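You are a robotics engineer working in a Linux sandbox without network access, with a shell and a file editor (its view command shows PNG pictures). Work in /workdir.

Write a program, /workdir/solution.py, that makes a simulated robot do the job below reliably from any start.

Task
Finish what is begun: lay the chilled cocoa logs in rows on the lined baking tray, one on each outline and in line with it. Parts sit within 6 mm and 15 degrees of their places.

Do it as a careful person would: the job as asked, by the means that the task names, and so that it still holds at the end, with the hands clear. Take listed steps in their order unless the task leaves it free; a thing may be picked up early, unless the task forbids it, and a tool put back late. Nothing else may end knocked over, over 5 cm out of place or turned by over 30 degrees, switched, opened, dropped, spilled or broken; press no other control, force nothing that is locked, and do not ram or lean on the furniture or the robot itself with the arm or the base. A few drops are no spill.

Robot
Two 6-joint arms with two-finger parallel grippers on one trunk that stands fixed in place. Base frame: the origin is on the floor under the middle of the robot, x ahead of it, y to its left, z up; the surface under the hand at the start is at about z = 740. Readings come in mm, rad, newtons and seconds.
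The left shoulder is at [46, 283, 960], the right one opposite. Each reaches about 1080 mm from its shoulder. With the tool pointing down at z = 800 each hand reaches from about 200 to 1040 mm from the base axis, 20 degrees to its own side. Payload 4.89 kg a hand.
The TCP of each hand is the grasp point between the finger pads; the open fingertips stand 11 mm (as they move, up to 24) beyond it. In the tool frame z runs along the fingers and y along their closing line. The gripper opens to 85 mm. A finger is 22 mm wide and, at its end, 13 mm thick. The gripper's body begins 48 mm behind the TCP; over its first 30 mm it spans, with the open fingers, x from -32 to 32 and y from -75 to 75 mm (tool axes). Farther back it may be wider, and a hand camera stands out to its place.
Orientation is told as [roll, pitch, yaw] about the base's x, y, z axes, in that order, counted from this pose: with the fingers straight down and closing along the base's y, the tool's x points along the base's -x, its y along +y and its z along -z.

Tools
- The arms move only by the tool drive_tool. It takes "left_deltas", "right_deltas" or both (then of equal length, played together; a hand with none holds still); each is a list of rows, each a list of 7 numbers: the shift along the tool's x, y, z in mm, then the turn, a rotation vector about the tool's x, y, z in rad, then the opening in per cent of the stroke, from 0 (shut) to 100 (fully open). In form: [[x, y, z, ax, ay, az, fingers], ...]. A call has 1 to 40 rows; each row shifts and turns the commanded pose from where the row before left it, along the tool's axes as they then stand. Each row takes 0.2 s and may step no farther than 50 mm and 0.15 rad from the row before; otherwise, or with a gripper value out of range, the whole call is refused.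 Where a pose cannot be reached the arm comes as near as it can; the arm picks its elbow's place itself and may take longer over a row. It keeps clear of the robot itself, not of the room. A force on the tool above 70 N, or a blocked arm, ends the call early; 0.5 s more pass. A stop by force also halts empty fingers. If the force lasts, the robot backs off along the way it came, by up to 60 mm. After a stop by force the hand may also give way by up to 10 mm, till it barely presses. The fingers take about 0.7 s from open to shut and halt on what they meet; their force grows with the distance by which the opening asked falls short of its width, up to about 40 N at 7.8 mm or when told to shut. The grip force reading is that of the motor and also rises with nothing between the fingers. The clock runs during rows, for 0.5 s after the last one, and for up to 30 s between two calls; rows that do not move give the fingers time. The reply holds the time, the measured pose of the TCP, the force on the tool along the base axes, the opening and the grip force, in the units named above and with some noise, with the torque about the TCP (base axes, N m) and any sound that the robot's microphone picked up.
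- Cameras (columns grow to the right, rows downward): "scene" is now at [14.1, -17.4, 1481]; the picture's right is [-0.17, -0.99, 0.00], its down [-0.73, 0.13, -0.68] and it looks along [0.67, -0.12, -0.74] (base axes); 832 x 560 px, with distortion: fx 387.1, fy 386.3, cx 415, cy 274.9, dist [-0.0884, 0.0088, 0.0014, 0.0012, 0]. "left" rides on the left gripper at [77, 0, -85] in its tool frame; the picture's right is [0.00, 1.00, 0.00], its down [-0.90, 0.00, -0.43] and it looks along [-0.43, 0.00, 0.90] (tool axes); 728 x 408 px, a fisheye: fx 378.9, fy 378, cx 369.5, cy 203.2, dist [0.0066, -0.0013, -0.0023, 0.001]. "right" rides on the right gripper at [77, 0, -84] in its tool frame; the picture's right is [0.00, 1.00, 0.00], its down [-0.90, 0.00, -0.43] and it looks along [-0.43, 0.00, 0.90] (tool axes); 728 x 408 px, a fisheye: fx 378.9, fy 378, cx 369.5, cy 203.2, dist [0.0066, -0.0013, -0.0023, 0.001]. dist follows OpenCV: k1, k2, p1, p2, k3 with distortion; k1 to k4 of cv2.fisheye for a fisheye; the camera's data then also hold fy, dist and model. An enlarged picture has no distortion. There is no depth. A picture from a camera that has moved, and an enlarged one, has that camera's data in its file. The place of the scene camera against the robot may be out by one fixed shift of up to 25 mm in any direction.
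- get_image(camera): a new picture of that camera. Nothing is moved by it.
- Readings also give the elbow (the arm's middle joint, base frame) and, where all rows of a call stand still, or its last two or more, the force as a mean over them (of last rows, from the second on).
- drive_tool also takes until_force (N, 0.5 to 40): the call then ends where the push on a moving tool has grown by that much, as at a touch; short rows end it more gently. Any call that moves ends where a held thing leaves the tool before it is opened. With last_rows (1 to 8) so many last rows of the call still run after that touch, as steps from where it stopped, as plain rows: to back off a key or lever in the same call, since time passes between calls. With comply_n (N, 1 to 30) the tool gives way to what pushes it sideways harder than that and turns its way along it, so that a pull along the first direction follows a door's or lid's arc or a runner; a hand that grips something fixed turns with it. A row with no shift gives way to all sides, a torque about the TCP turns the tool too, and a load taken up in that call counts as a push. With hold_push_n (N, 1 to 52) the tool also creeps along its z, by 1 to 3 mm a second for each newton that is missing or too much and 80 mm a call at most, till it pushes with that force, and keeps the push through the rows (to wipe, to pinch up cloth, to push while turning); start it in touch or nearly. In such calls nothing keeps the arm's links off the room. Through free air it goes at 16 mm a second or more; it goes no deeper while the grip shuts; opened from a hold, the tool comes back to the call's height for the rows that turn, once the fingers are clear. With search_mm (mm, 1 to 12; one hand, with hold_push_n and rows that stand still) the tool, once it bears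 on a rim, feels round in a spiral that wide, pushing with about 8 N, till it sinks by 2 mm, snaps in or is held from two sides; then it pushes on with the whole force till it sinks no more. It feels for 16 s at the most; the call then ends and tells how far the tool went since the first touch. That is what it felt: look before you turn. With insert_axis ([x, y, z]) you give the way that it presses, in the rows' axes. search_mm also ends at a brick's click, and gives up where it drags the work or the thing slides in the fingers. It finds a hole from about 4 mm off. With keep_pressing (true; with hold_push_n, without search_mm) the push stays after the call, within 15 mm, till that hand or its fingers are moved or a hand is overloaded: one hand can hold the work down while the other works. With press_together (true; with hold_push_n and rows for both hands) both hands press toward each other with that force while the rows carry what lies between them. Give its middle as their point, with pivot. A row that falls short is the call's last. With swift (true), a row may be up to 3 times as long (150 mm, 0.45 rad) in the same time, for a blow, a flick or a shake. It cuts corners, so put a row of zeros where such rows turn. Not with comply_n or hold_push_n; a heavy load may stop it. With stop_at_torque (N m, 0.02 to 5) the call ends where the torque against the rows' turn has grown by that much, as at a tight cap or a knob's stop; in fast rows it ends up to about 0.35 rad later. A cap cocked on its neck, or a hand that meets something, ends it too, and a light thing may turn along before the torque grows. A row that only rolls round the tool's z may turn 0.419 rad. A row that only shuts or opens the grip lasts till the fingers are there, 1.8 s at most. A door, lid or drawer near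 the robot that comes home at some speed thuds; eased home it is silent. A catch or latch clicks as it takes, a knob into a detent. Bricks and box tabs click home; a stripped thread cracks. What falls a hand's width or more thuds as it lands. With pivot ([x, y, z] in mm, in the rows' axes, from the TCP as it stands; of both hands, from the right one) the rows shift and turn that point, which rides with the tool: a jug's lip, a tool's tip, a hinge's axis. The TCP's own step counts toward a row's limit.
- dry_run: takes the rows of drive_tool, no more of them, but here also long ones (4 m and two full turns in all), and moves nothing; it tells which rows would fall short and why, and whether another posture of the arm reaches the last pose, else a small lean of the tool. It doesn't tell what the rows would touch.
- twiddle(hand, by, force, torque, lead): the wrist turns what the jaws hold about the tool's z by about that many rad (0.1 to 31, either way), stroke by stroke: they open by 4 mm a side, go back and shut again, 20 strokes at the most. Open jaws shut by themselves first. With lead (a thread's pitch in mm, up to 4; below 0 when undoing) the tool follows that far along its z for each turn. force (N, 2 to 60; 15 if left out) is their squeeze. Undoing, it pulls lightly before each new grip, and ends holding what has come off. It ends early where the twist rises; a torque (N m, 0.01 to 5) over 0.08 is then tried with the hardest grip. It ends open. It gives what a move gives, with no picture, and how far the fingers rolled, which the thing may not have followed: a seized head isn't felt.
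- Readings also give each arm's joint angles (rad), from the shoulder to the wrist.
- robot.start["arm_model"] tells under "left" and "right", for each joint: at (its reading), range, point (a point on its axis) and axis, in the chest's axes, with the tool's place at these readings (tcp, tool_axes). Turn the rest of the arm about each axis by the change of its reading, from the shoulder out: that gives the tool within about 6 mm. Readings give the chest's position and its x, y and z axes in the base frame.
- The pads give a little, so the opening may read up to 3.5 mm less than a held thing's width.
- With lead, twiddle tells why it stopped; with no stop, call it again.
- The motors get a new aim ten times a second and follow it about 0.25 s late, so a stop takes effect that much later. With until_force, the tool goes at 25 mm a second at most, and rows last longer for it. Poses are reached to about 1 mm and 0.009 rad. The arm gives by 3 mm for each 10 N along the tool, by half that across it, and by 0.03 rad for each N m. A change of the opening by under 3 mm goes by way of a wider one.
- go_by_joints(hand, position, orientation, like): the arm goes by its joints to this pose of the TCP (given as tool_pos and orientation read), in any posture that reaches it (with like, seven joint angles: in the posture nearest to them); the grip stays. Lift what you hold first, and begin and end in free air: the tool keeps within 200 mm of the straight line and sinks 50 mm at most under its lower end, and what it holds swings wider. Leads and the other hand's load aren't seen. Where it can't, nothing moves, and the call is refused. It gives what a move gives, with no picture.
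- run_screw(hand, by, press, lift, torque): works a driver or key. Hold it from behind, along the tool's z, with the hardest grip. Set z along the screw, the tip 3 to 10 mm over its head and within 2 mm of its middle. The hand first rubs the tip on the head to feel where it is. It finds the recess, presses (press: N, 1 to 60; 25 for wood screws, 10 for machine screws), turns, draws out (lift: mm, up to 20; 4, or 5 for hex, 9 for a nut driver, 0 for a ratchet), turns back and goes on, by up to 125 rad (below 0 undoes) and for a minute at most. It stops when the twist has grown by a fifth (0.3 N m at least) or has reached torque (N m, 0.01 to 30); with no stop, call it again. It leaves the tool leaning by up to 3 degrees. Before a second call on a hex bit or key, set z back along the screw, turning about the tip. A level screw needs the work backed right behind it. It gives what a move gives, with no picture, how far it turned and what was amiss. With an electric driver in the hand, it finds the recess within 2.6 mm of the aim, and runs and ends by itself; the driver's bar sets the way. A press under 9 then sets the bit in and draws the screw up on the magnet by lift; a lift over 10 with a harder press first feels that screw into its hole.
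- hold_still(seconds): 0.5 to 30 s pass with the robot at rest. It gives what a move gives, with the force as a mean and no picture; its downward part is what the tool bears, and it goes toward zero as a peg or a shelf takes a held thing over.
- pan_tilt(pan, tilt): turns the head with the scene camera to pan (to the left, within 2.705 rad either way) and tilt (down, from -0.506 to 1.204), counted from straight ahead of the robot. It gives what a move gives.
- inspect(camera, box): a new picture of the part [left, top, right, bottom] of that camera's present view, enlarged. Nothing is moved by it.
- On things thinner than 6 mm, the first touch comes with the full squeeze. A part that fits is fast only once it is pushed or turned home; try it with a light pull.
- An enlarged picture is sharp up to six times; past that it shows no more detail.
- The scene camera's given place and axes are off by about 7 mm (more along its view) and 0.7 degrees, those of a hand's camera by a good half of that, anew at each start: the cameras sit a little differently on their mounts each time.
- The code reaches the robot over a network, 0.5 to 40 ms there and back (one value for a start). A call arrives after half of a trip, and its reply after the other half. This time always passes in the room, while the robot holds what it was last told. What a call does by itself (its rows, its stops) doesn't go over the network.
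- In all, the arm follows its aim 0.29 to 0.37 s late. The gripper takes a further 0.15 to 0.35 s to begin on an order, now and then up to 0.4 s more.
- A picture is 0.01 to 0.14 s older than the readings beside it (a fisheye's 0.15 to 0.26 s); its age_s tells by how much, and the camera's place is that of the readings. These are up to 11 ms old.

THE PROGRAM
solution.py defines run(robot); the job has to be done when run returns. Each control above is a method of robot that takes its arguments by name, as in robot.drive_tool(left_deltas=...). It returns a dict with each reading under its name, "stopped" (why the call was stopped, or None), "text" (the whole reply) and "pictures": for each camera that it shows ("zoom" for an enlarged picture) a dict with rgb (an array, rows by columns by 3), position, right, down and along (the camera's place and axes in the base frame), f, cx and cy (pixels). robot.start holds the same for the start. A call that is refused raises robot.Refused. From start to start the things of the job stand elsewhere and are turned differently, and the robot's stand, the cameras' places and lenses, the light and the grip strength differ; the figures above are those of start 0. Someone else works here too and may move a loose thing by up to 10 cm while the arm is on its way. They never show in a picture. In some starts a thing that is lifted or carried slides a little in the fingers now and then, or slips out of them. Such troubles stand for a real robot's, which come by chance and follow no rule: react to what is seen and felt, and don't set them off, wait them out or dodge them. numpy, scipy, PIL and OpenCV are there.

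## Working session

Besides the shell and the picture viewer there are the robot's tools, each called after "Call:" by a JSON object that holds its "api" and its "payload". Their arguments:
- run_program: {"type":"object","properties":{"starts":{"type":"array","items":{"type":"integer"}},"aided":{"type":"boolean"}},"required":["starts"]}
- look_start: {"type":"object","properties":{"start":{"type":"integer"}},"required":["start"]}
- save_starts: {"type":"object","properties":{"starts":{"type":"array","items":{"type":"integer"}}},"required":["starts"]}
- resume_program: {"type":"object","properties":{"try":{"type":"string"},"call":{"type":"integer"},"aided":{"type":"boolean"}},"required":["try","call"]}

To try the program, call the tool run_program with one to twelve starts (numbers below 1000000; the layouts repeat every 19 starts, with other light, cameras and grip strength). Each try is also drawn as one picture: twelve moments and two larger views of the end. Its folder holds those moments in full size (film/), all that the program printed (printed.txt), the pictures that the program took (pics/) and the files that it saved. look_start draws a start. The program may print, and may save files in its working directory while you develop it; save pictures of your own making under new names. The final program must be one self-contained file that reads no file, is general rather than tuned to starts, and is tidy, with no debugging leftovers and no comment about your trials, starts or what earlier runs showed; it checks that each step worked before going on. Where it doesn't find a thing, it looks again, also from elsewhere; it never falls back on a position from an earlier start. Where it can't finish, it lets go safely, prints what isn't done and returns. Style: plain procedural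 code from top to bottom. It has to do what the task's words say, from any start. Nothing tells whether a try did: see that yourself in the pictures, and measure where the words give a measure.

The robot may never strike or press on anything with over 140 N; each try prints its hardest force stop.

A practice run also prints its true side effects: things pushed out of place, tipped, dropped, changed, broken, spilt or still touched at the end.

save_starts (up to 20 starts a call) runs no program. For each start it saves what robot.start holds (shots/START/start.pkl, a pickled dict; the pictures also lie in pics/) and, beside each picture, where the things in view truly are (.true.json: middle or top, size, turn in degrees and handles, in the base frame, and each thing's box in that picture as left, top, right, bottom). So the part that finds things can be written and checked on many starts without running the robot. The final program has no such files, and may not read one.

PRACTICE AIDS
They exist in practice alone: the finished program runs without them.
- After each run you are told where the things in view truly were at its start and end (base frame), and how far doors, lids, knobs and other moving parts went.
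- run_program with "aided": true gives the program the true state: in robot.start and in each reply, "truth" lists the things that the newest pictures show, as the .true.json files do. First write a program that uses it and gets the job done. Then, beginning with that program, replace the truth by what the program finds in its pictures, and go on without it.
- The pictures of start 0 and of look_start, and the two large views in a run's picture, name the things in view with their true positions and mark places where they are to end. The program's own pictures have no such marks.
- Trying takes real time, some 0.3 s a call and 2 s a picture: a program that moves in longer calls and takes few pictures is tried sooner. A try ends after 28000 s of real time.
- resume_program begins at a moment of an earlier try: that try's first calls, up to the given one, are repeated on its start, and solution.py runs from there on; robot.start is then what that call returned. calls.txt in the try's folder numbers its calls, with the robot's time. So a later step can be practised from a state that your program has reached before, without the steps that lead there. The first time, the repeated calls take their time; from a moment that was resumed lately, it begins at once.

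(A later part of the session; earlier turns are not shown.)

View /workdir/pics/m0.png

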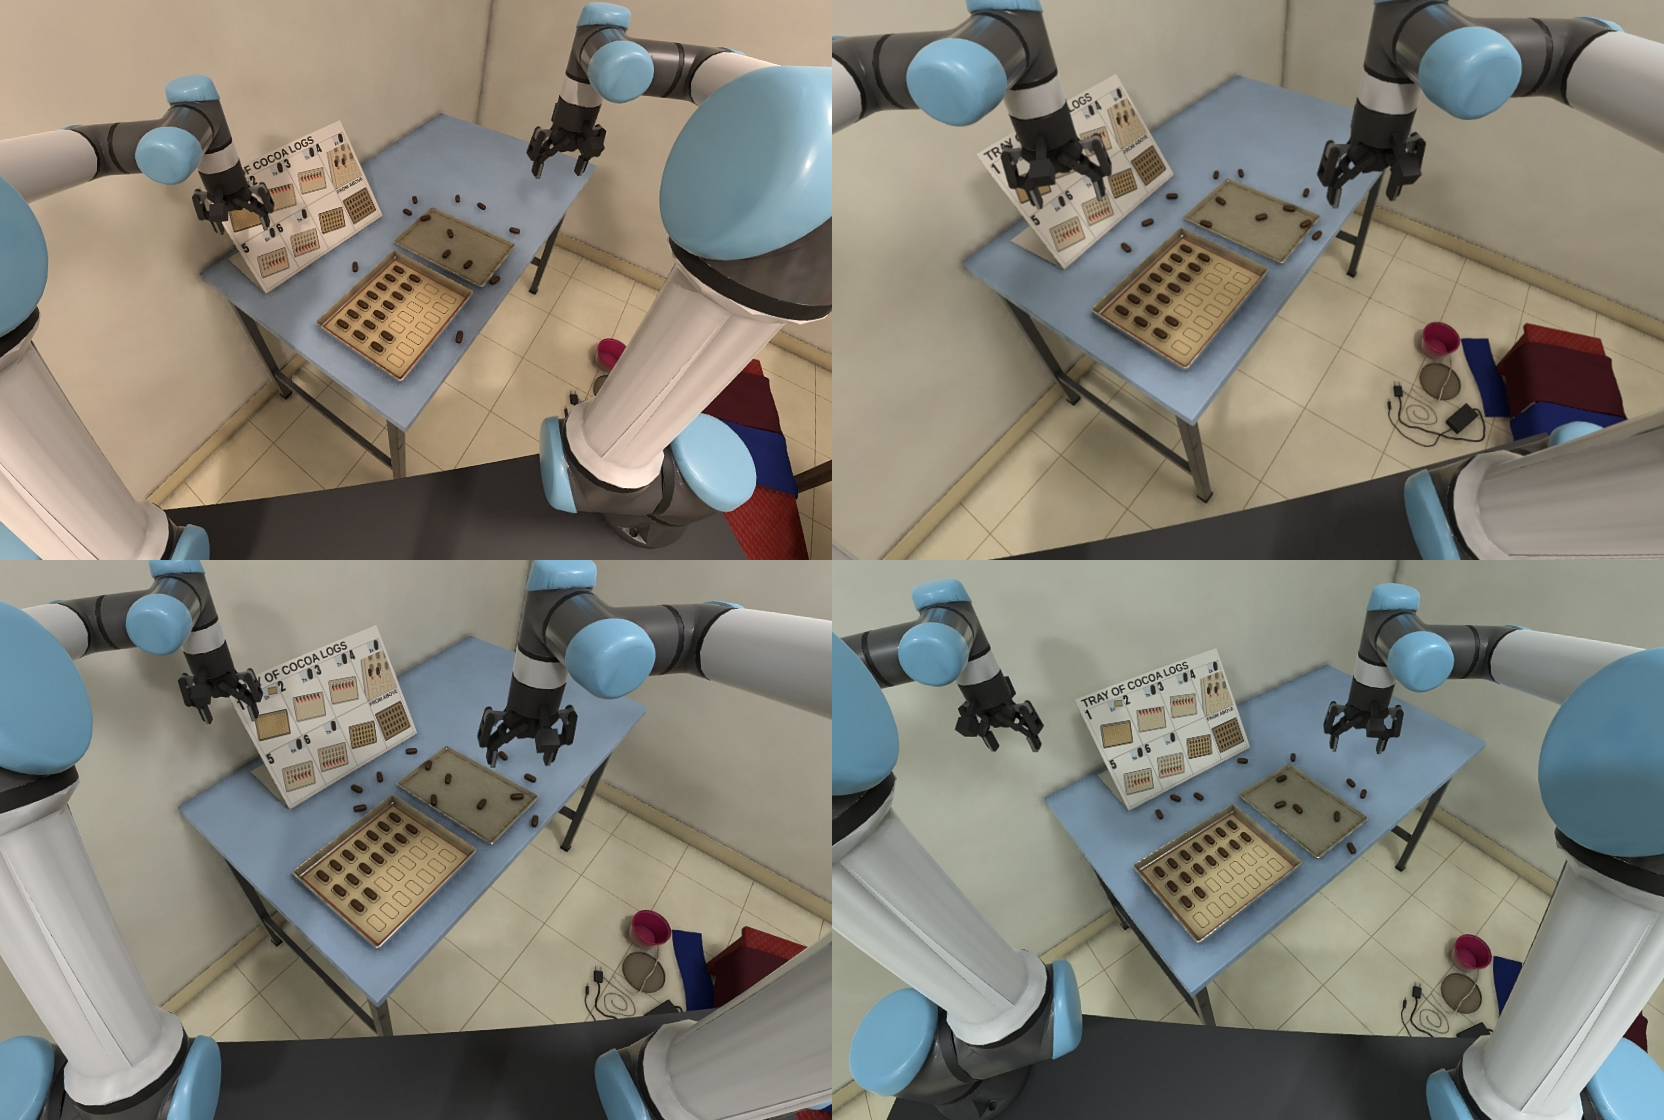

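View /workdir/pics/m4.png

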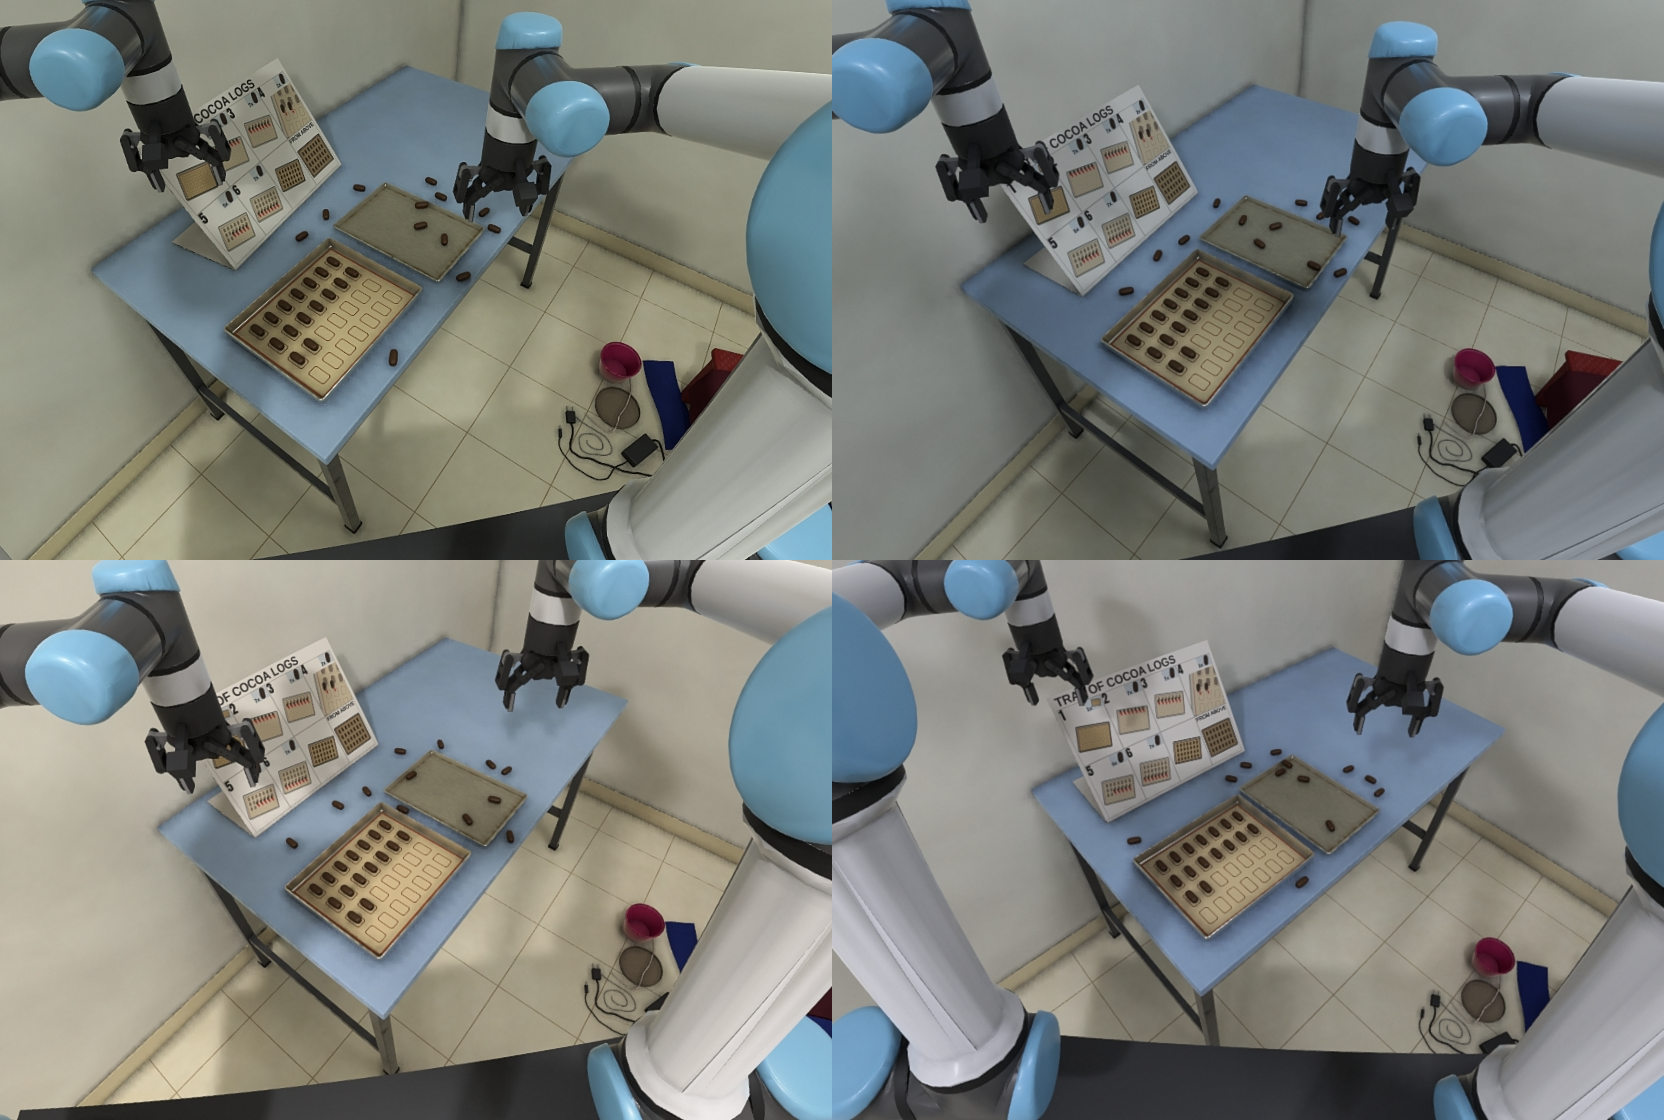

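View /workdir/pics/m8.png

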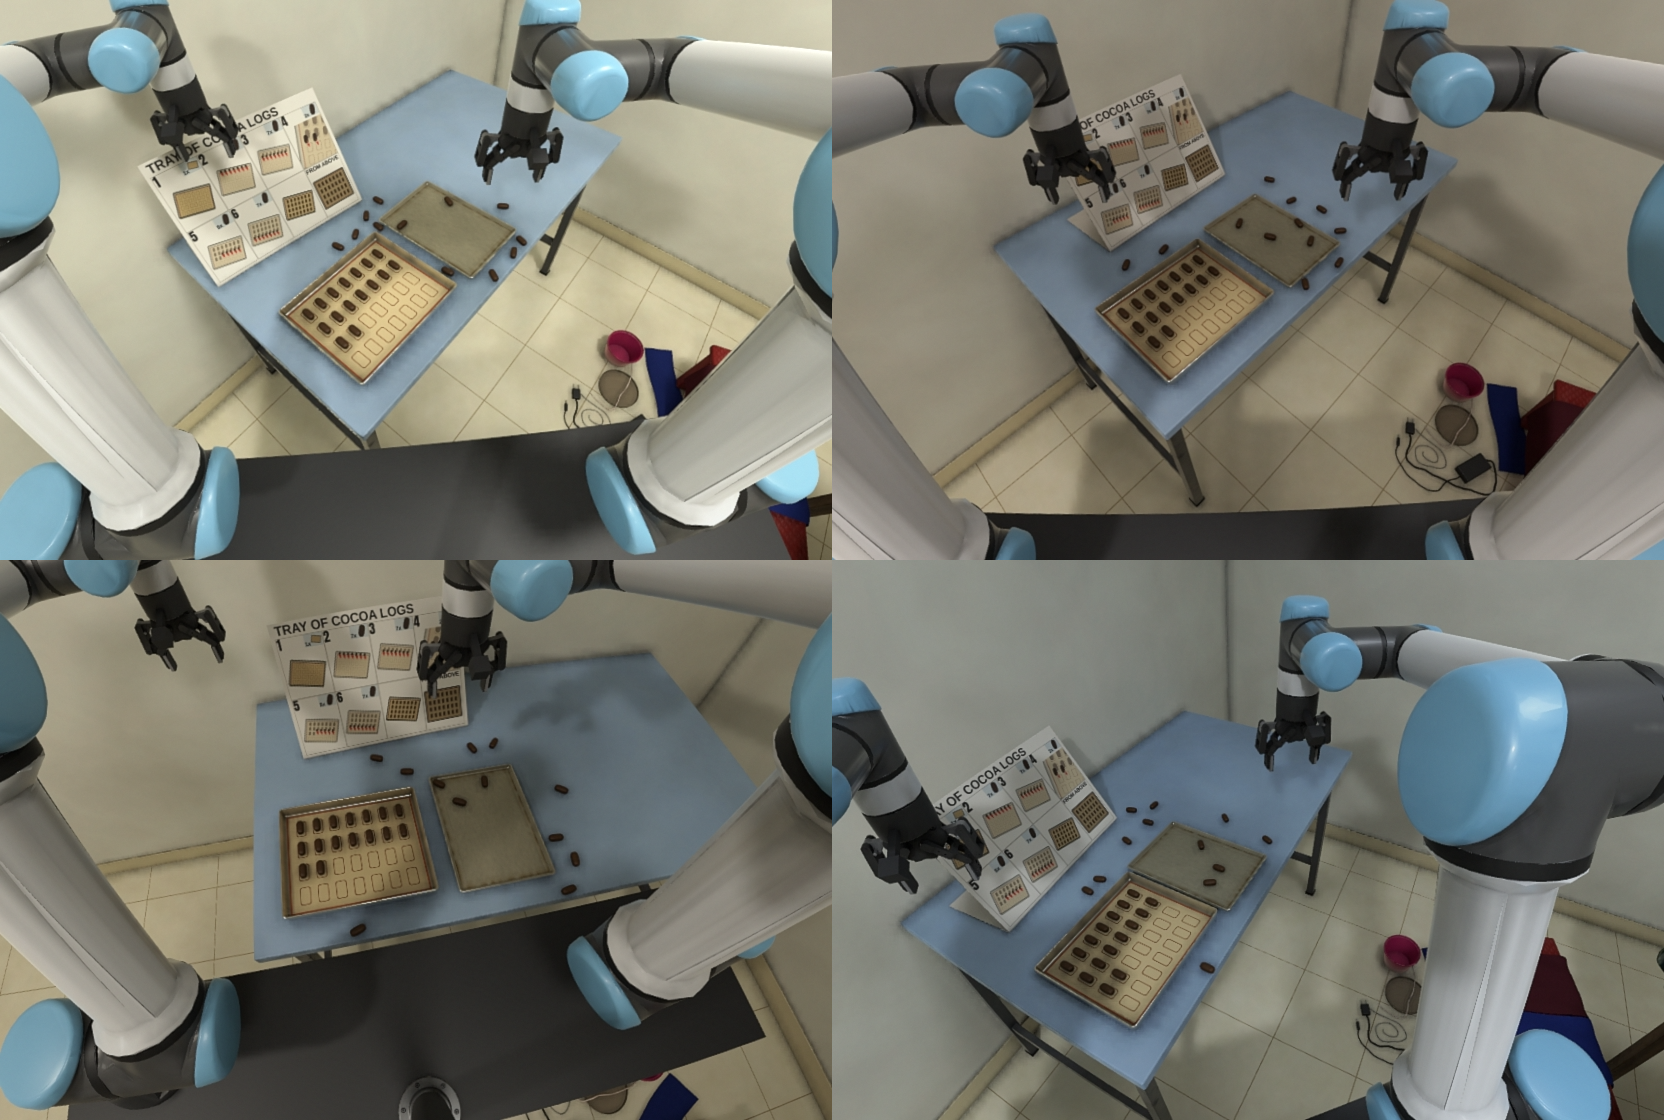

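View /workdir/pics/m12.png

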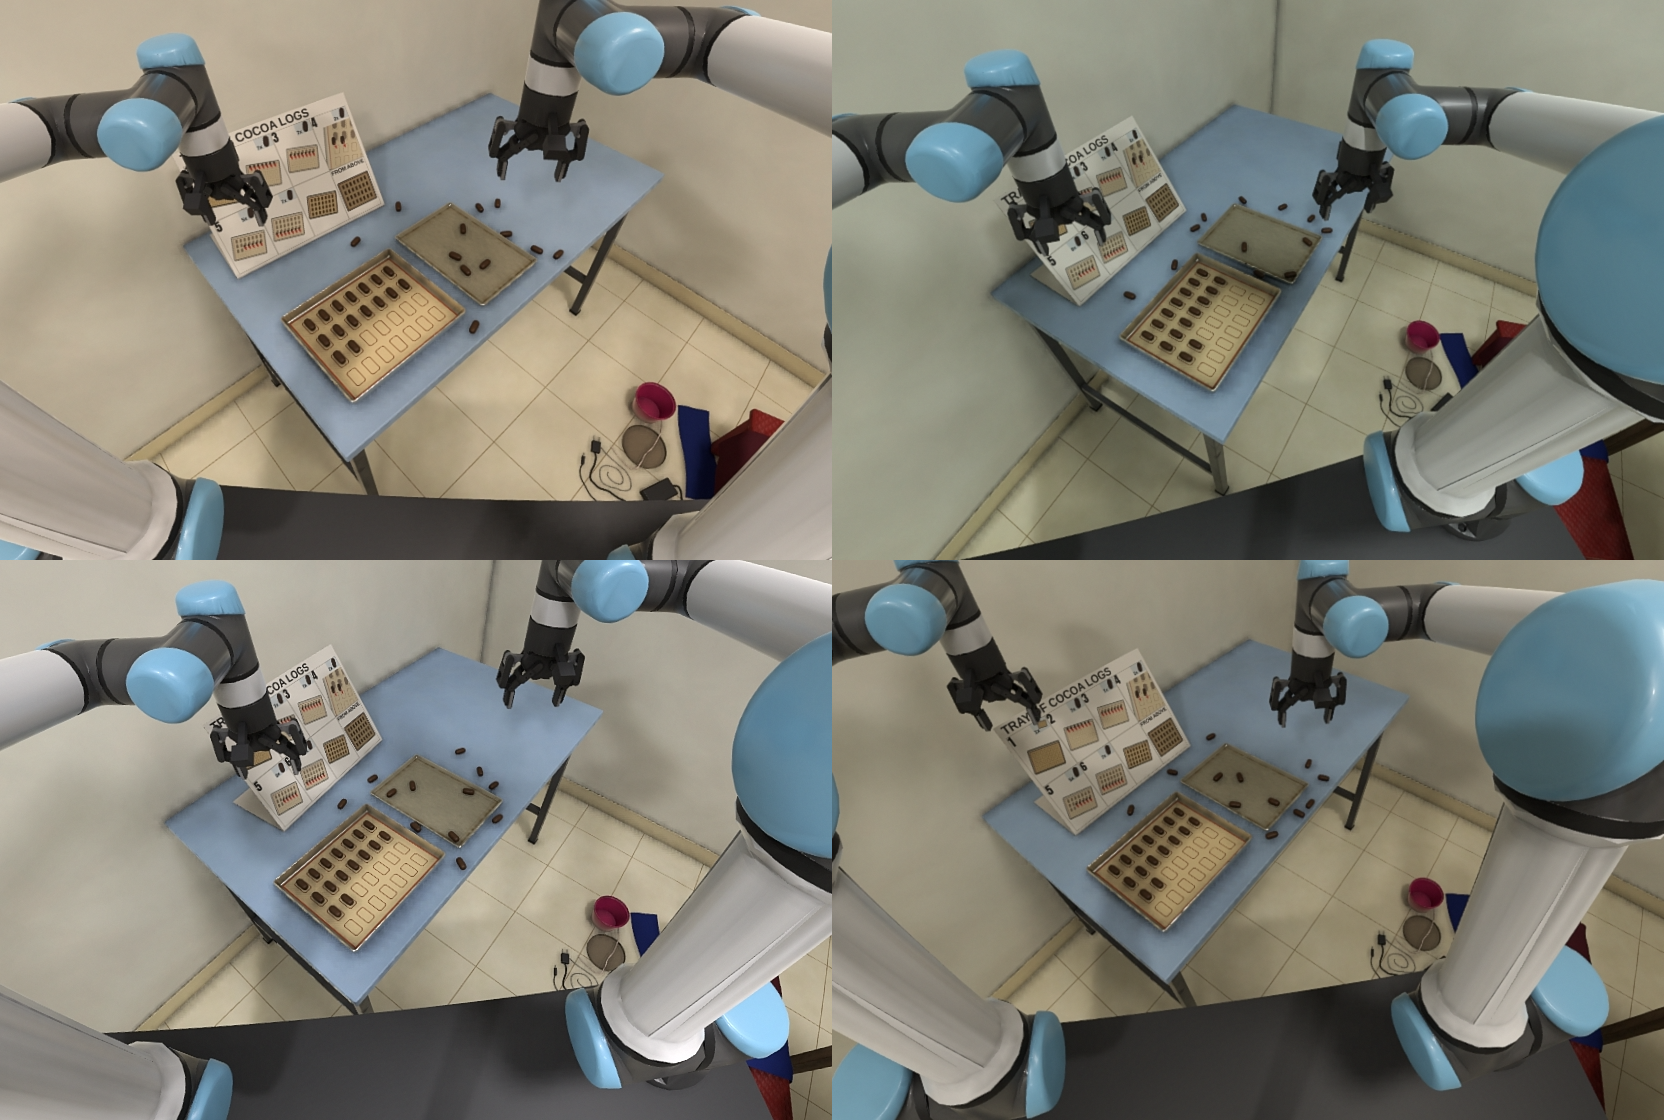

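View /workdir/pics/m16.png

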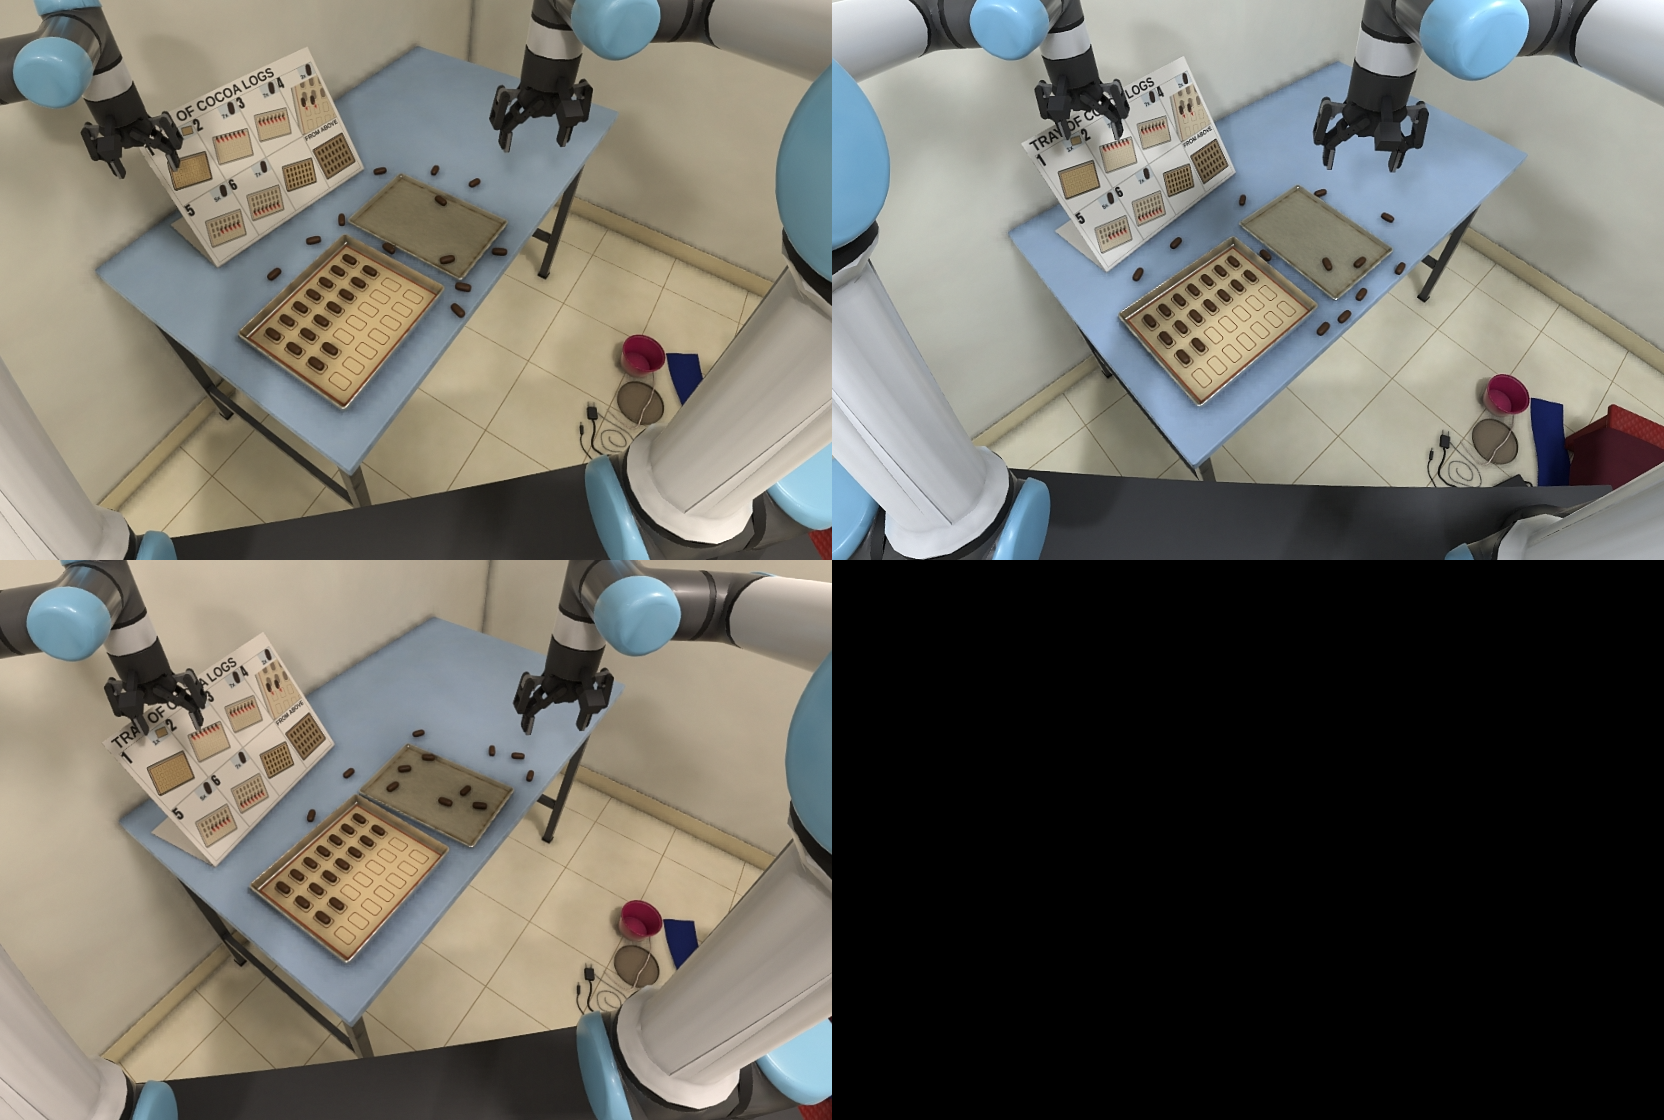

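```bash
cd /workdir; python3 -c "
import json,pickle,numpy as np
for k in range(19):
    s=pickle.load(open(f'shots/{k}/start.pkl','rb'))
    T=json.load(open(f'shots/{k}/pics/000_scene.true.json'))['things']
    names=set(t['name'] for t in T)
    P=np.array([t['centre'] for t in T])
    print(k,len(T),names,P[0],P[6],T[0]['yaw'],T[0]['size'],T[0]['foot_top_z'],s['left_tool_pos'],s['right_tool_pos'],s['left_orientation'],s['right_orientation'],s['head pan, tilt'],s['chest position'], s['pictures']['scene']['f'],s['pictures']['right']['f'])
"
```

```text
0 16 {'chilled cocoa log'} [529.  52. 751.] [ 682. -100.  751.] -45.0 [16.0, 32.0, 15.0] [744.0, 759.0] [639.5, 226.8, 980.3] [608.9, -423.8, 1072.0] [0.0, 0.0, 0.0] [0.0, 0.0, 0.0] [-0.173, 0.829] [0.0, 0.0, 960.0] 387.1 378.9
1 16 {'chilled cocoa log'} [600. 123. 751.] [752. -30. 751.] -45.0 [16.0, 32.0, 15.0] [744.0, 759.0] [585.4, 143.2, 1065.4] [479.8, -290.2, 1078.6] [0.0, 0.0, 0.0] [0.0, 0.0, 0.0] [-0.204, 0.85] [-0.0, -0.0, 959.9] 441.7 378.9
2 16 {'chilled cocoa log'} [494. 158. 751.] [646.   6. 751.] -45.0 [16.0, 32.0, 15.0] [744.0, 759.0] [720.1, 321.1, 994.7] [520.7, -207.7, 1022.9] [0.0, 0.0, 0.0] [0.0, 0.0, 0.0] [-0.052, 0.878] [-0.0, 0.0, 960.0] 423.3 378.9
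3 16 {'chilled cocoa log'} [494. 229. 751.] [646.  76. 751.] -45.0 [16.0, 32.0, 15.0] [744.0, 759.0] [586.6, 499.4, 1027.1] [662.5, -184.4, 995.9] [0.0, 0.0, 0.0] [0.0, 0.0, 0.0] [0.059, 0.862] [0.0, 0.1, 960.2] 386.5 378.9
4 16 {'chilled cocoa log'} [564. 158. 751.] [717.   6. 751.] -45.0 [16.0, 32.0, 15.0] [744.0, 759.0] [655.8, 201.2, 1039.5] [566.0, -275.4, 983.6] [0.0, 0.0, 0.0] [0.0, 0.0, 0.0] [-0.18, 0.852] [-0.0, -0.1, 960.1] 469.5 378.9
5 16 {'chilled cocoa log'} [564.  88. 751.] [717. -65. 751.] -45.0 [16.0, 32.0, 15.0] [744.0, 759.0] [579.0, 200.8, 1075.9] [529.4, -314.2, 998.4] [0.0, 0.0, 0.0] [0.0, 0.0, 0.0] [-0.194, 0.799] [0.1, 0.0, 960.0] 468.0 378.9
6 16 {'chilled cocoa log'} [529. 123. 751.] [682. -30. 751.] -45.0 [16.0, 32.0, 15.0] [744.0, 759.0] [520.4, 207.8, 1062.5] [645.9, -302.8, 1066.5] [0.0, 0.0, 0.0] [0.0, 0.0, 0.0] [-0.141, 0.867] [0.0, 0.1, 960.1] 438.1 378.9
7 16 {'chilled cocoa log'} [529. 194. 751.] [682.  41. 751.] -45.0 [16.0, 32.0, 15.0] [744.0, 759.0] [665.8, 369.4, 1064.2] [615.0, -217.9, 1056.4] [0.0, 0.0, 0.0] [0.0, 0.0, 0.0] [0.038, 0.843] [-0.1, -0.1, 960.1] 433.3 378.9
8 16 {'chilled cocoa log'} [458. 194. 751.] [611.  41. 751.] -45.0 [16.0, 32.0, 15.0] [744.0, 759.0] [678.2, 352.8, 1016.1] [565.8, -224.4, 1001.1] [0.0, 0.0, 0.0] [0.0, 0.0, 0.0] [-0.084, 0.92] [-0.1, -0.0, 959.9] 397.5 378.9
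9 16 {'chilled cocoa log'} [564. 229. 751.] [717.  76. 751.] -45.0 [16.0, 32.0, 15.0] [744.0, 759.0] [635.2, 265.8, 1009.9] [599.0, -250.4, 1030.3] [0.0, 0.0, 0.0] [0.0, 0.0, 0.0] [-0.03, 0.843] [-0.1, 0.0, 959.8] 423.9 378.9
10 16 {'chilled cocoa log'} [461. 163. 751.] [461. -53. 751.] -90.0 [16.0, 32.0, 15.0] [744.0, 759.0] [715.0, 290.9, 1013.5] [529.5, -183.5, 1003.9] [0.0, 0.0, 0.0] [0.0, 0.0, 0.0] [-0.206, 1.051] [0.0, -0.1, 960.0] 387.5 378.9
11 16 {'chilled cocoa log'} [564. 158. 751.] [717.   6. 751.] -45.0 [16.0, 32.0, 15.0] [744.0, 759.0] [555.5, 260.7, 1051.0] [692.1, -352.4, 1053.3] [0.0, 0.0, 0.0] [0.0, 0.001, 0.0] [-0.323, 0.731] [0.3, 0.0, 960.2] 428.8 378.9
12 16 {'chilled cocoa log'} [494. 229. 751.] [646.  76. 751.] -45.0 [16.0, 32.0, 15.0] [744.0, 759.0] [545.2, 323.2, 997.7] [595.3, -176.9, 1066.4] [0.0, 0.0, 0.0] [0.0, 0.0, 0.0] [0.042, 0.864] [0.0, -0.1, 960.1] 418.1 378.9
13 16 {'chilled cocoa log'} [529.  52. 751.] [ 682. -100.  751.] -45.0 [16.0, 32.0, 15.0] [744.0, 759.0] [546.4, 125.2, 1038.7] [539.4, -375.2, 1012.6] [0.0, 0.0, 0.0] [0.0, 0.0, 0.0] [-0.26, 0.855] [-0.1, 0.0, 959.9] 387.0 378.9
14 16 {'chilled cocoa log'} [458. 194. 751.] [611.  41. 751.] -45.0 [16.0, 32.0, 15.0] [744.0, 759.0] [525.7, 194.2, 1027.7] [603.0, -290.6, 1082.8] [0.0, 0.0, 0.0] [0.0, 0.0, 0.0] [-0.101, 0.911] [0.0, -0.1, 960.1] 388.7 378.9
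15 16 {'chilled cocoa log'} [494. 229. 751.] [646.  76. 751.] -45.0 [16.0, 32.0, 15.0] [744.0, 759.0] [631.4, 343.9, 1076.0] [631.0, -217.7, 1009.0] [0.0, 0.0, 0.0] [0.0, 0.0, 0.0] [-0.143, 0.895] [0.0, -0.0, 960.0] 385.9 378.9
16 16 {'chilled cocoa log'} [494. 158. 751.] [646.   6. 751.] -45.0 [16.0, 32.0, 15.0] [744.0, 759.0] [710.5, 324.4, 985.7] [579.1, -304.1, 1044.4] [0.0, 0.0, 0.0] [0.0, 0.0, 0.0] [-0.183, 0.885] [0.1, 0.2, 959.8] 484.3 378.9
17 16 {'chilled cocoa log'} [458. 194. 751.] [611.  41. 751.] -45.0 [16.0, 32.0, 15.0] [744.0, 759.0] [667.3, 286.5, 1029.6] [538.8, -154.5, 1078.0] [0.0, 0.0, 0.0] [0.0, 0.0, 0.0] [0.037, 0.918] [-0.2, 0.0, 960.1] 442.5 378.9
18 16 {'chilled cocoa log'} [494. 158. 751.] [646.   6. 751.] -45.0 [16.0, 32.0, 15.0] [744.0, 759.0] [670.9, 302.7, 1011.9] [567.8, -330.2, 1020.4] [0.0, 0.0, 0.0] [0.0, 0.0, 0.0] [-0.134, 0.878] [0.3, 0.1, 959.9] 457.6 378.9
```

```bash
cd /workdir; cat > solution.py <<'EOF'
import numpy as np, pickle
def run(robot):
    print(robot.start.get('truth'))
    for box in ([260,30,480,200],[270,210,450,370],[410,170,600,340]):
        r=robot.inspect(camera='scene',box=box)
        print({k:(v if k!='rgb' else v.shape) for k,v in r['pictures']['zoom'].items()})
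        print(r.get('truth'))
        print(r['text'])
    r=robot.drive_tool(right_deltas=[[30,20,0,0,0,0,100]]*5)
    print(r.keys(), r['pictures'].keys(), r['text'])
    print(r.get('truth'))
    r=robot.get_image(camera='right')
    print(r.keys(), r['pictures'].keys(), r['text'])
    print(r.get('truth'))
    r=robot.inspect(camera='right',box=[200,50,500,250])
    print({k:(v if k!='rgb' else v.shape) for k,v in r['pictures']['zoom'].items()})
    r=robot.dry_run(right_deltas=[[0,0,100,0,0,1,100],[-900,0,0,0,0,0,100]])
    print(r)
EOF
```

```text
(no output)
```

Call:
{"api": "run_program", "payload": {"starts": [10], "aided": true}}

```text
start 10: the program ran to its end; ended at 2 s after 7 calls; force stops 0; side effects: none; picture: runs/002_start10/film.png
truly, at the start (base frame, mm): chilled cocoa log middle [461.0, 163.0, 751.0], turned -90.0 degrees; chilled cocoa log middle [461.0, 127.0, 751.0], turned -90.0 degrees; chilled cocoa log middle [461.0, 91.0, 751.0], turned -90.0 degrees; chilled cocoa log middle [461.0, 55.0, 751.0], turned -90.0 degrees; chilled cocoa log middle [461.0, 19.0, 751.0], turned -90.0 degrees; chilled cocoa log middle [461.0, -17.0, 751.0], turned -90.0 degrees; chilled cocoa log middle [461.0, -53.0, 751.0], turned -90.0 degrees; chilled cocoa log middle [409.0, 163.0, 751.0], turned -90.0 degrees; chilled cocoa log middle [409.0, 127.0, 751.0], turned -90.0 degrees; chilled cocoa log middle [409.0, 91.0, 751.0], turned -90.0 degrees; chilled cocoa log middle [409.0, 55.0, 751.0], turned -90.0 degrees; chilled cocoa log middle [409.0, 19.0, 751.0], turned -90.0 degrees; chilled cocoa log middle [409.0, -17.0, 751.0], turned -90.0 degrees; chilled cocoa log middle [409.0, -53.0, 751.0], turned -90.0 degrees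; chilled cocoa log middle [357.0, 163.0, 751.0], turned -90.0 degrees; chilled cocoa log middle [357.0, 127.0, 751.0], turned -90.0 degrees
truly, at the end (base frame, mm): chilled cocoa log middle [461.0, 163.0, 751.0], turned -90.0 degrees; chilled cocoa log middle [461.0, 127.0, 751.0], turned -90.0 degrees; chilled cocoa log middle [461.0, 91.0, 751.0], turned -90.0 degrees; chilled cocoa log middle [461.0, 55.0, 751.0], turned -90.0 degrees; chilled cocoa log middle [461.0, 19.0, 751.0], turned -90.0 degrees; chilled cocoa log middle [461.0, -17.0, 751.0], turned -90.0 degrees; chilled cocoa log middle [461.0, -53.0, 751.0], turned -90.0 degrees; chilled cocoa log middle [409.0, 163.0, 751.0], turned -90.0 degrees; chilled cocoa log middle [409.0, 127.0, 751.0], turned -90.0 degrees; chilled cocoa log middle [409.0, 91.0, 751.0], turned -90.0 degrees; chilled cocoa log middle [409.0, 55.0, 751.0], turned -90.0 degrees; chilled cocoa log middle [409.0, 19.0, 751.0], turned -90.0 degrees; chilled cocoa log middle [409.0, -17.0, 751.0], turned -90.0 degrees; chilled cocoa log middle [409.0, -53.0, 751.0], turned -90.0 degrees; chilled cocoa log middle [357.0, 163.0, 751.0], turned -90.0 degrees; chilled cocoa log middle [357.0, 127.0, 751.0], turned -90.0 degrees
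lear posture reaches the last pose from here; it does with the tool turned by [-0.052, -0.262, 0.0] rad about the base axes)', 'truth': [{'name': 'chilled cocoa log', 'centre': [461.0, 163.0, 751.0], 'size': [16.0, 32.0, 15.0], 'yaw': -90.0, 'tilt': 0, 'foot_top_z': [744.0, 759.0]}, {'name': 'chilled cocoa log', 'centre': [461.0, 127.0, 751.0], 'size': [16.0, 32.0, 15.0], 'yaw': -90.0, 'tilt': 0, 'foot_top_z': [744.0, 759.0]}, {'name': 'chilled cocoa log', 'centre': [461.0, 91.0, 751.0], 'size': [16.0, 32.0, 15.0], 'yaw': -90.0, 'tilt': 0, 'foot_top_z': [744.0, 759.0]}, {'name': 'chilled cocoa log', 'centre': [461.0, 55.0, 751.0], 'size': [16.0, 32.0, 15.0], 'yaw': -90.0, 'tilt': 0, 'foot_top_z': [744.0, 759.0]}, {'name': 'chilled cocoa log', 'centre': [461.0, 19.0, 751.0], 'size': [16.0, 32.0, 15.0], 'yaw': -90.0, 'tilt': 0, 'foot_top_z': [744.0, 759.0]}, {'name': 'chilled cocoa log', 'centre': [461.0, -17.0, 751.0], 'size': [16.0, 32.0, 15.0], 'yaw': -90.0, 'tilt': 0, 'foot_top_z': [744.0, 759.0]}, {'name': 'chilled cocoa log', 'centre': [461.0, -53.0, 751.0], 'size': [16.0, 32.0, 15.0], 'yaw': -90.0, 'tilt': 0, 'foot_top_z': [744.0, 759.0]}, {'name': 'chilled cocoa log', 'centre': [409.0, 163.0, 751.0], 'size': [16.0, 32.0, 15.0], 'yaw': -90.0, 'tilt': 0, 'foot_top_z': [744.0, 759.0]}, {'name': 'chilled cocoa log', 'centre': [409.0, 127.0, 751.0], 'size': [16.0, 32.0, 15.0], 'yaw': -90.0, 'tilt': 0, 'foot_top_z': [744.0, 759.0]}, {'name': 'chilled cocoa log', 'centre': [409.0, 91.0, 751.0], 'size': [16.0, 32.0, 15.0], 'yaw': -90.0, 'tilt': 0, 'foot_top_z': [744.0, 759.0]}, {'name': 'chilled cocoa log', 'centre': [409.0, 55.0, 751.0], 'size': [16.0, 32.0, 15.0], 'yaw': -90.0, 'tilt': 0, 'foot_top_z': [744.0, 759.0]}, {'name': 'chilled cocoa log', 'centre': [409.0, 19.0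, 751.0], 'size': [16.0, 32.0, 15.0], 'yaw': -90.0, 'tilt': 0, 'foot_top_z': [744.0, 759.0]}, {'name': 'chilled cocoa log', 'centre': [409.0, -17.0, 751.0], 'size': [16.0, 32.0, 15.0], 'yaw': -90.0, 'tilt': 0, 'foot_top_z': [744.0, 759.0]}, {'name': 'chilled cocoa log', 'centre': [409.0, -53.0, 751.0], 'size': [16.0, 32.0, 15.0], 'yaw': -90.0, 'tilt': 0, 'foot_top_z': [744.0, 759.0]}, {'name': 'chilled cocoa log', 'centre': [357.0, 163.0, 751.0], 'size': [16.0, 32.0, 15.0], 'yaw': -90.0, 'tilt': 0, 'foot_top_z': [744.0, 759.0]}, {'name': 'chilled cocoa log', 'centre': [357.0, 127.0, 751.0], 'size': [16.0, 32.0, 15.0], 'yaw': -90.0, 'tilt': 0, 'foot_top_z': [744.0, 759.0]}], 'pictures': {}}
```

```bash
cd /workdir; ls -R runs/002_start10; cat runs/002_start10/calls.txt | cut -c1-300; grep -v "^\[{'name" runs/002_start10/printed.txt | cut -c1-900 | awk '!/^(left|right|chest|head)/'; grep "^\[{'name" runs/002_start10/printed.txt | python3 -c "
import sys
for l in sys.stdin:
    T=eval(l); print(len(T),[t['centre'] for t in T])
"
```

```text
runs/002_start10:
calls.txt
film
film.png
pics
printed.txt
solution.py

runs/002_start10/film:
00_0s.png
01_0s.png
02_0s.png
03_0s.png
04_0s.png
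05_0s.png
06_2s.png
07_2s.png
08_2s.png
09_2s.png
10_2s.png
11_2s.png

runs/002_start10/pics:
000_left.json
000_left.png
000_right.json
000_right.png
000_scene.json
000_scene.png
001_zoom.json
001_zoom.png
002_zoom.json
002_zoom.png
003_zoom.json
003_zoom.png
005_right.json
005_right.png
006_zoom.json
006_zoom.png
1 0.1 s inspect
2 0.1 s inspect
3 0.2 s inspect
4 1.8 s drive_tool
5 1.8 s get_image
6 1.8 s inspect
7 1.8 s dry_run
{'position': array([  -4.8,  -17. , 1460.6]), 'right': array([-0.2045, -0.9789,  0.    ]), 'down': array([-0.8492,  0.1774, -0.4974]), 'along': array([ 0.4869, -0.1017, -0.8675]), 'f': 1182.6, 'cx': 563.6, 'cy': 793.4, 'age_s': 0.027, 'rgb': (563, 832, 3)}
3.05 times; it has an f, cx and cy of its own
{'position': array([  -4.8,  -17. , 1460.6]), 'right': array([-0.2045, -0.9789,  0.    ]), 'down': array([-0.8492,  0.1774, -0.4974]), 'along': array([ 0.4868, -0.1017, -0.8675]), 'f': 1337.8, 'cx': 610.3, 'cy': 228.4, 'age_s': 0.034, 'rgb': (563, 832, 3)}
3.45 times; it has an f, cx and cy of its own
{'position': array([  -4.8,  -17. , 1460.6]), 'right': array([-0.2045, -0.9789,  0.    ]), 'down': array([-0.8492,  0.1774, -0.4973]), 'along': array([ 0.4868, -0.1017, -0.8676]), 'f': 1249.4, 'cx': 117.9, 'cy': 348.8, 'age_s': 0.05, 'rgb': (563, 832, 3)}
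3.22 times; it has an f, cx and cy of its own
dict_keys(['stopped', 'text', 't', 'left_tool_pos', 'left_orientation', 'left_contact_force', 'left_wrist_torque', 'left_gripper_width', 'left_finger_force', 'left_joint angles', 'left_elbow', 'right_tool_pos', 'right_orientation', 'right_contact_force', 'right_wrist_torque', 'right_gripper_width', 'right_finger_force', 'right_joint angles', 'right_elbow', "right joints allow a turn about the tool's z of", 'chest position', 'chest axes', 'head pan, tilt', 'truth', 'pictures']) dict_keys([]) t: 1.8
dict_keys(['stopped', 'text', 'taken', 'truth', 'pictures']) dict_keys(['right']) taken
{'position': array([ 302.7,  -82.1, 1089.3]), 'right': array([ 0.    ,  1.    , -0.0015]), 'down': array([9.012e-01, 6.000e-04, 4.334e-01]), 'along': array([ 0.4334, -0.0014, -0.9012]), 'f': 818.4, 'cx': 416.7, 'cy': 498.3, 'age_s': 0.201, 'rgb': (728, 728, 3)}
{'stopped': None, 'text': 'right hand would fall short: row 2 (row 2: joint 3 at its end (1 is at the shoulder); short by 4.0 mm and 0.0 rad; no clear posture reaches the last pose from here; it does with the tool turned by [-0.052, -0.262, 0.0] rad about the base axes)', 'right hand would fall short': 'row 2 (row 2: joint 3 at its end (1 is at the shoulder); short by 4.0 mm and 0.0 rad; no clear posture reaches the last pose from here; it does with the tool turned by [-0.052, -0.262, 0.0] rad about the base axes)', 'truth': [{'name': 'chilled cocoa log', 'centre': [461.0, 163.0, 751.0], 'size': [16.0, 32.0, 15.0], 'yaw': -90.0, 'tilt': 0, 'foot_top_z': [744.0, 759.0]}, {'name': 'chilled cocoa log', 'centre': [461.0, 127.0, 751.0], 'size': [16.0, 32.0, 15.0], 'yaw': -90.0, 'tilt': 0, 'foot_top_z': [744.0, 759.0]}, {'name': 'chilled cocoa log', 'centre': [461.0, 91.0, 751.0], 'size': [16.
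16 [[461.0, 163.0, 751.0], [461.0, 127.0, 751.0], [461.0, 91.0, 751.0], [461.0, 55.0, 751.0], [461.0, 19.0, 751.0], [461.0, -17.0, 751.0], [461.0, -53.0, 751.0], [409.0, 163.0, 751.0], [409.0, 127.0, 751.0], [409.0, 91.0, 751.0], [409.0, 55.0, 751.0], [409.0, 19.0, 751.0], [409.0, -17.0, 751.0], [409.0, -53.0, 751.0], [357.0, 163.0, 751.0], [357.0, 127.0, 751.0]]
16 [[461.0, 163.0, 751.0], [461.0, 127.0, 751.0], [461.0, 91.0, 751.0], [461.0, 55.0, 751.0], [461.0, 19.0, 751.0], [461.0, -17.0, 751.0], [461.0, -53.0, 751.0], [409.0, 163.0, 751.0], [409.0, 127.0, 751.0], [409.0, 91.0, 751.0], [409.0, 55.0, 751.0], [409.0, 19.0, 751.0], [409.0, -17.0, 751.0], [409.0, -53.0, 751.0], [357.0, 163.0, 751.0], [357.0, 127.0, 751.0]]
16 [[461.0, 163.0, 751.0], [461.0, 127.0, 751.0], [461.0, 91.0, 751.0], [461.0, 55.0, 751.0], [461.0, 19.0, 751.0], [461.0, -17.0, 751.0], [461.0, -53.0, 751.0], [409.0, 163.0, 751.0], [409.0, 127.0, 751.0], [409.0, 91.0, 751.0], [409.0, 55.0, 751.0], [409.0, 19.0, 751.0], [409.0, -17.0, 751.0], [409.0, -53.0, 751.0], [357.0, 163.0, 751.0], [357.0, 127.0, 751.0]]
16 [[461.0, 163.0, 751.0], [461.0, 127.0, 751.0], [461.0, 91.0, 751.0], [461.0, 55.0, 751.0], [461.0, 19.0, 751.0], [461.0, -17.0, 751.0], [461.0, -53.0, 751.0], [409.0, 163.0, 751.0], [409.0, 127.0, 751.0], [409.0, 91.0, 751.0], [409.0, 55.0, 751.0], [409.0, 19.0, 751.0], [409.0, -17.0, 751.0], [409.0, -53.0, 751.0], [357.0, 163.0, 751.0], [357.0, 127.0, 751.0]]
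16 [[461.0, 163.0, 751.0], [461.0, 127.0, 751.0], [461.0, 91.0, 751.0], [461.0, 55.0, 751.0], [461.0, 19.0, 751.0], [461.0, -17.0, 751.0], [461.0, -53.0, 751.0], [409.0, 163.0, 751.0], [409.0, 127.0, 751.0], [409.0, 91.0, 751.0], [409.0, 55.0, 751.0], [409.0, 19.0, 751.0], [409.0, -17.0, 751.0], [409.0, -53.0, 751.0], [357.0, 163.0, 751.0], [357.0, 127.0, 751.0]]
16 [[461.0, 163.0, 751.0], [461.0, 127.0, 751.0], [461.0, 91.0, 751.0], [461.0, 55.0, 751.0], [461.0, 19.0, 751.0], [461.0, -17.0, 751.0], [461.0, -53.0, 751.0], [409.0, 163.0, 751.0], [409.0, 127.0, 751.0], [409.0, 91.0, 751.0], [409.0, 55.0, 751.0], [409.0, 19.0, 751.0], [409.0, -17.0, 751.0], [409.0, -53.0, 751.0], [357.0, 163.0, 751.0], [357.0, 127.0, 751.0]]
```

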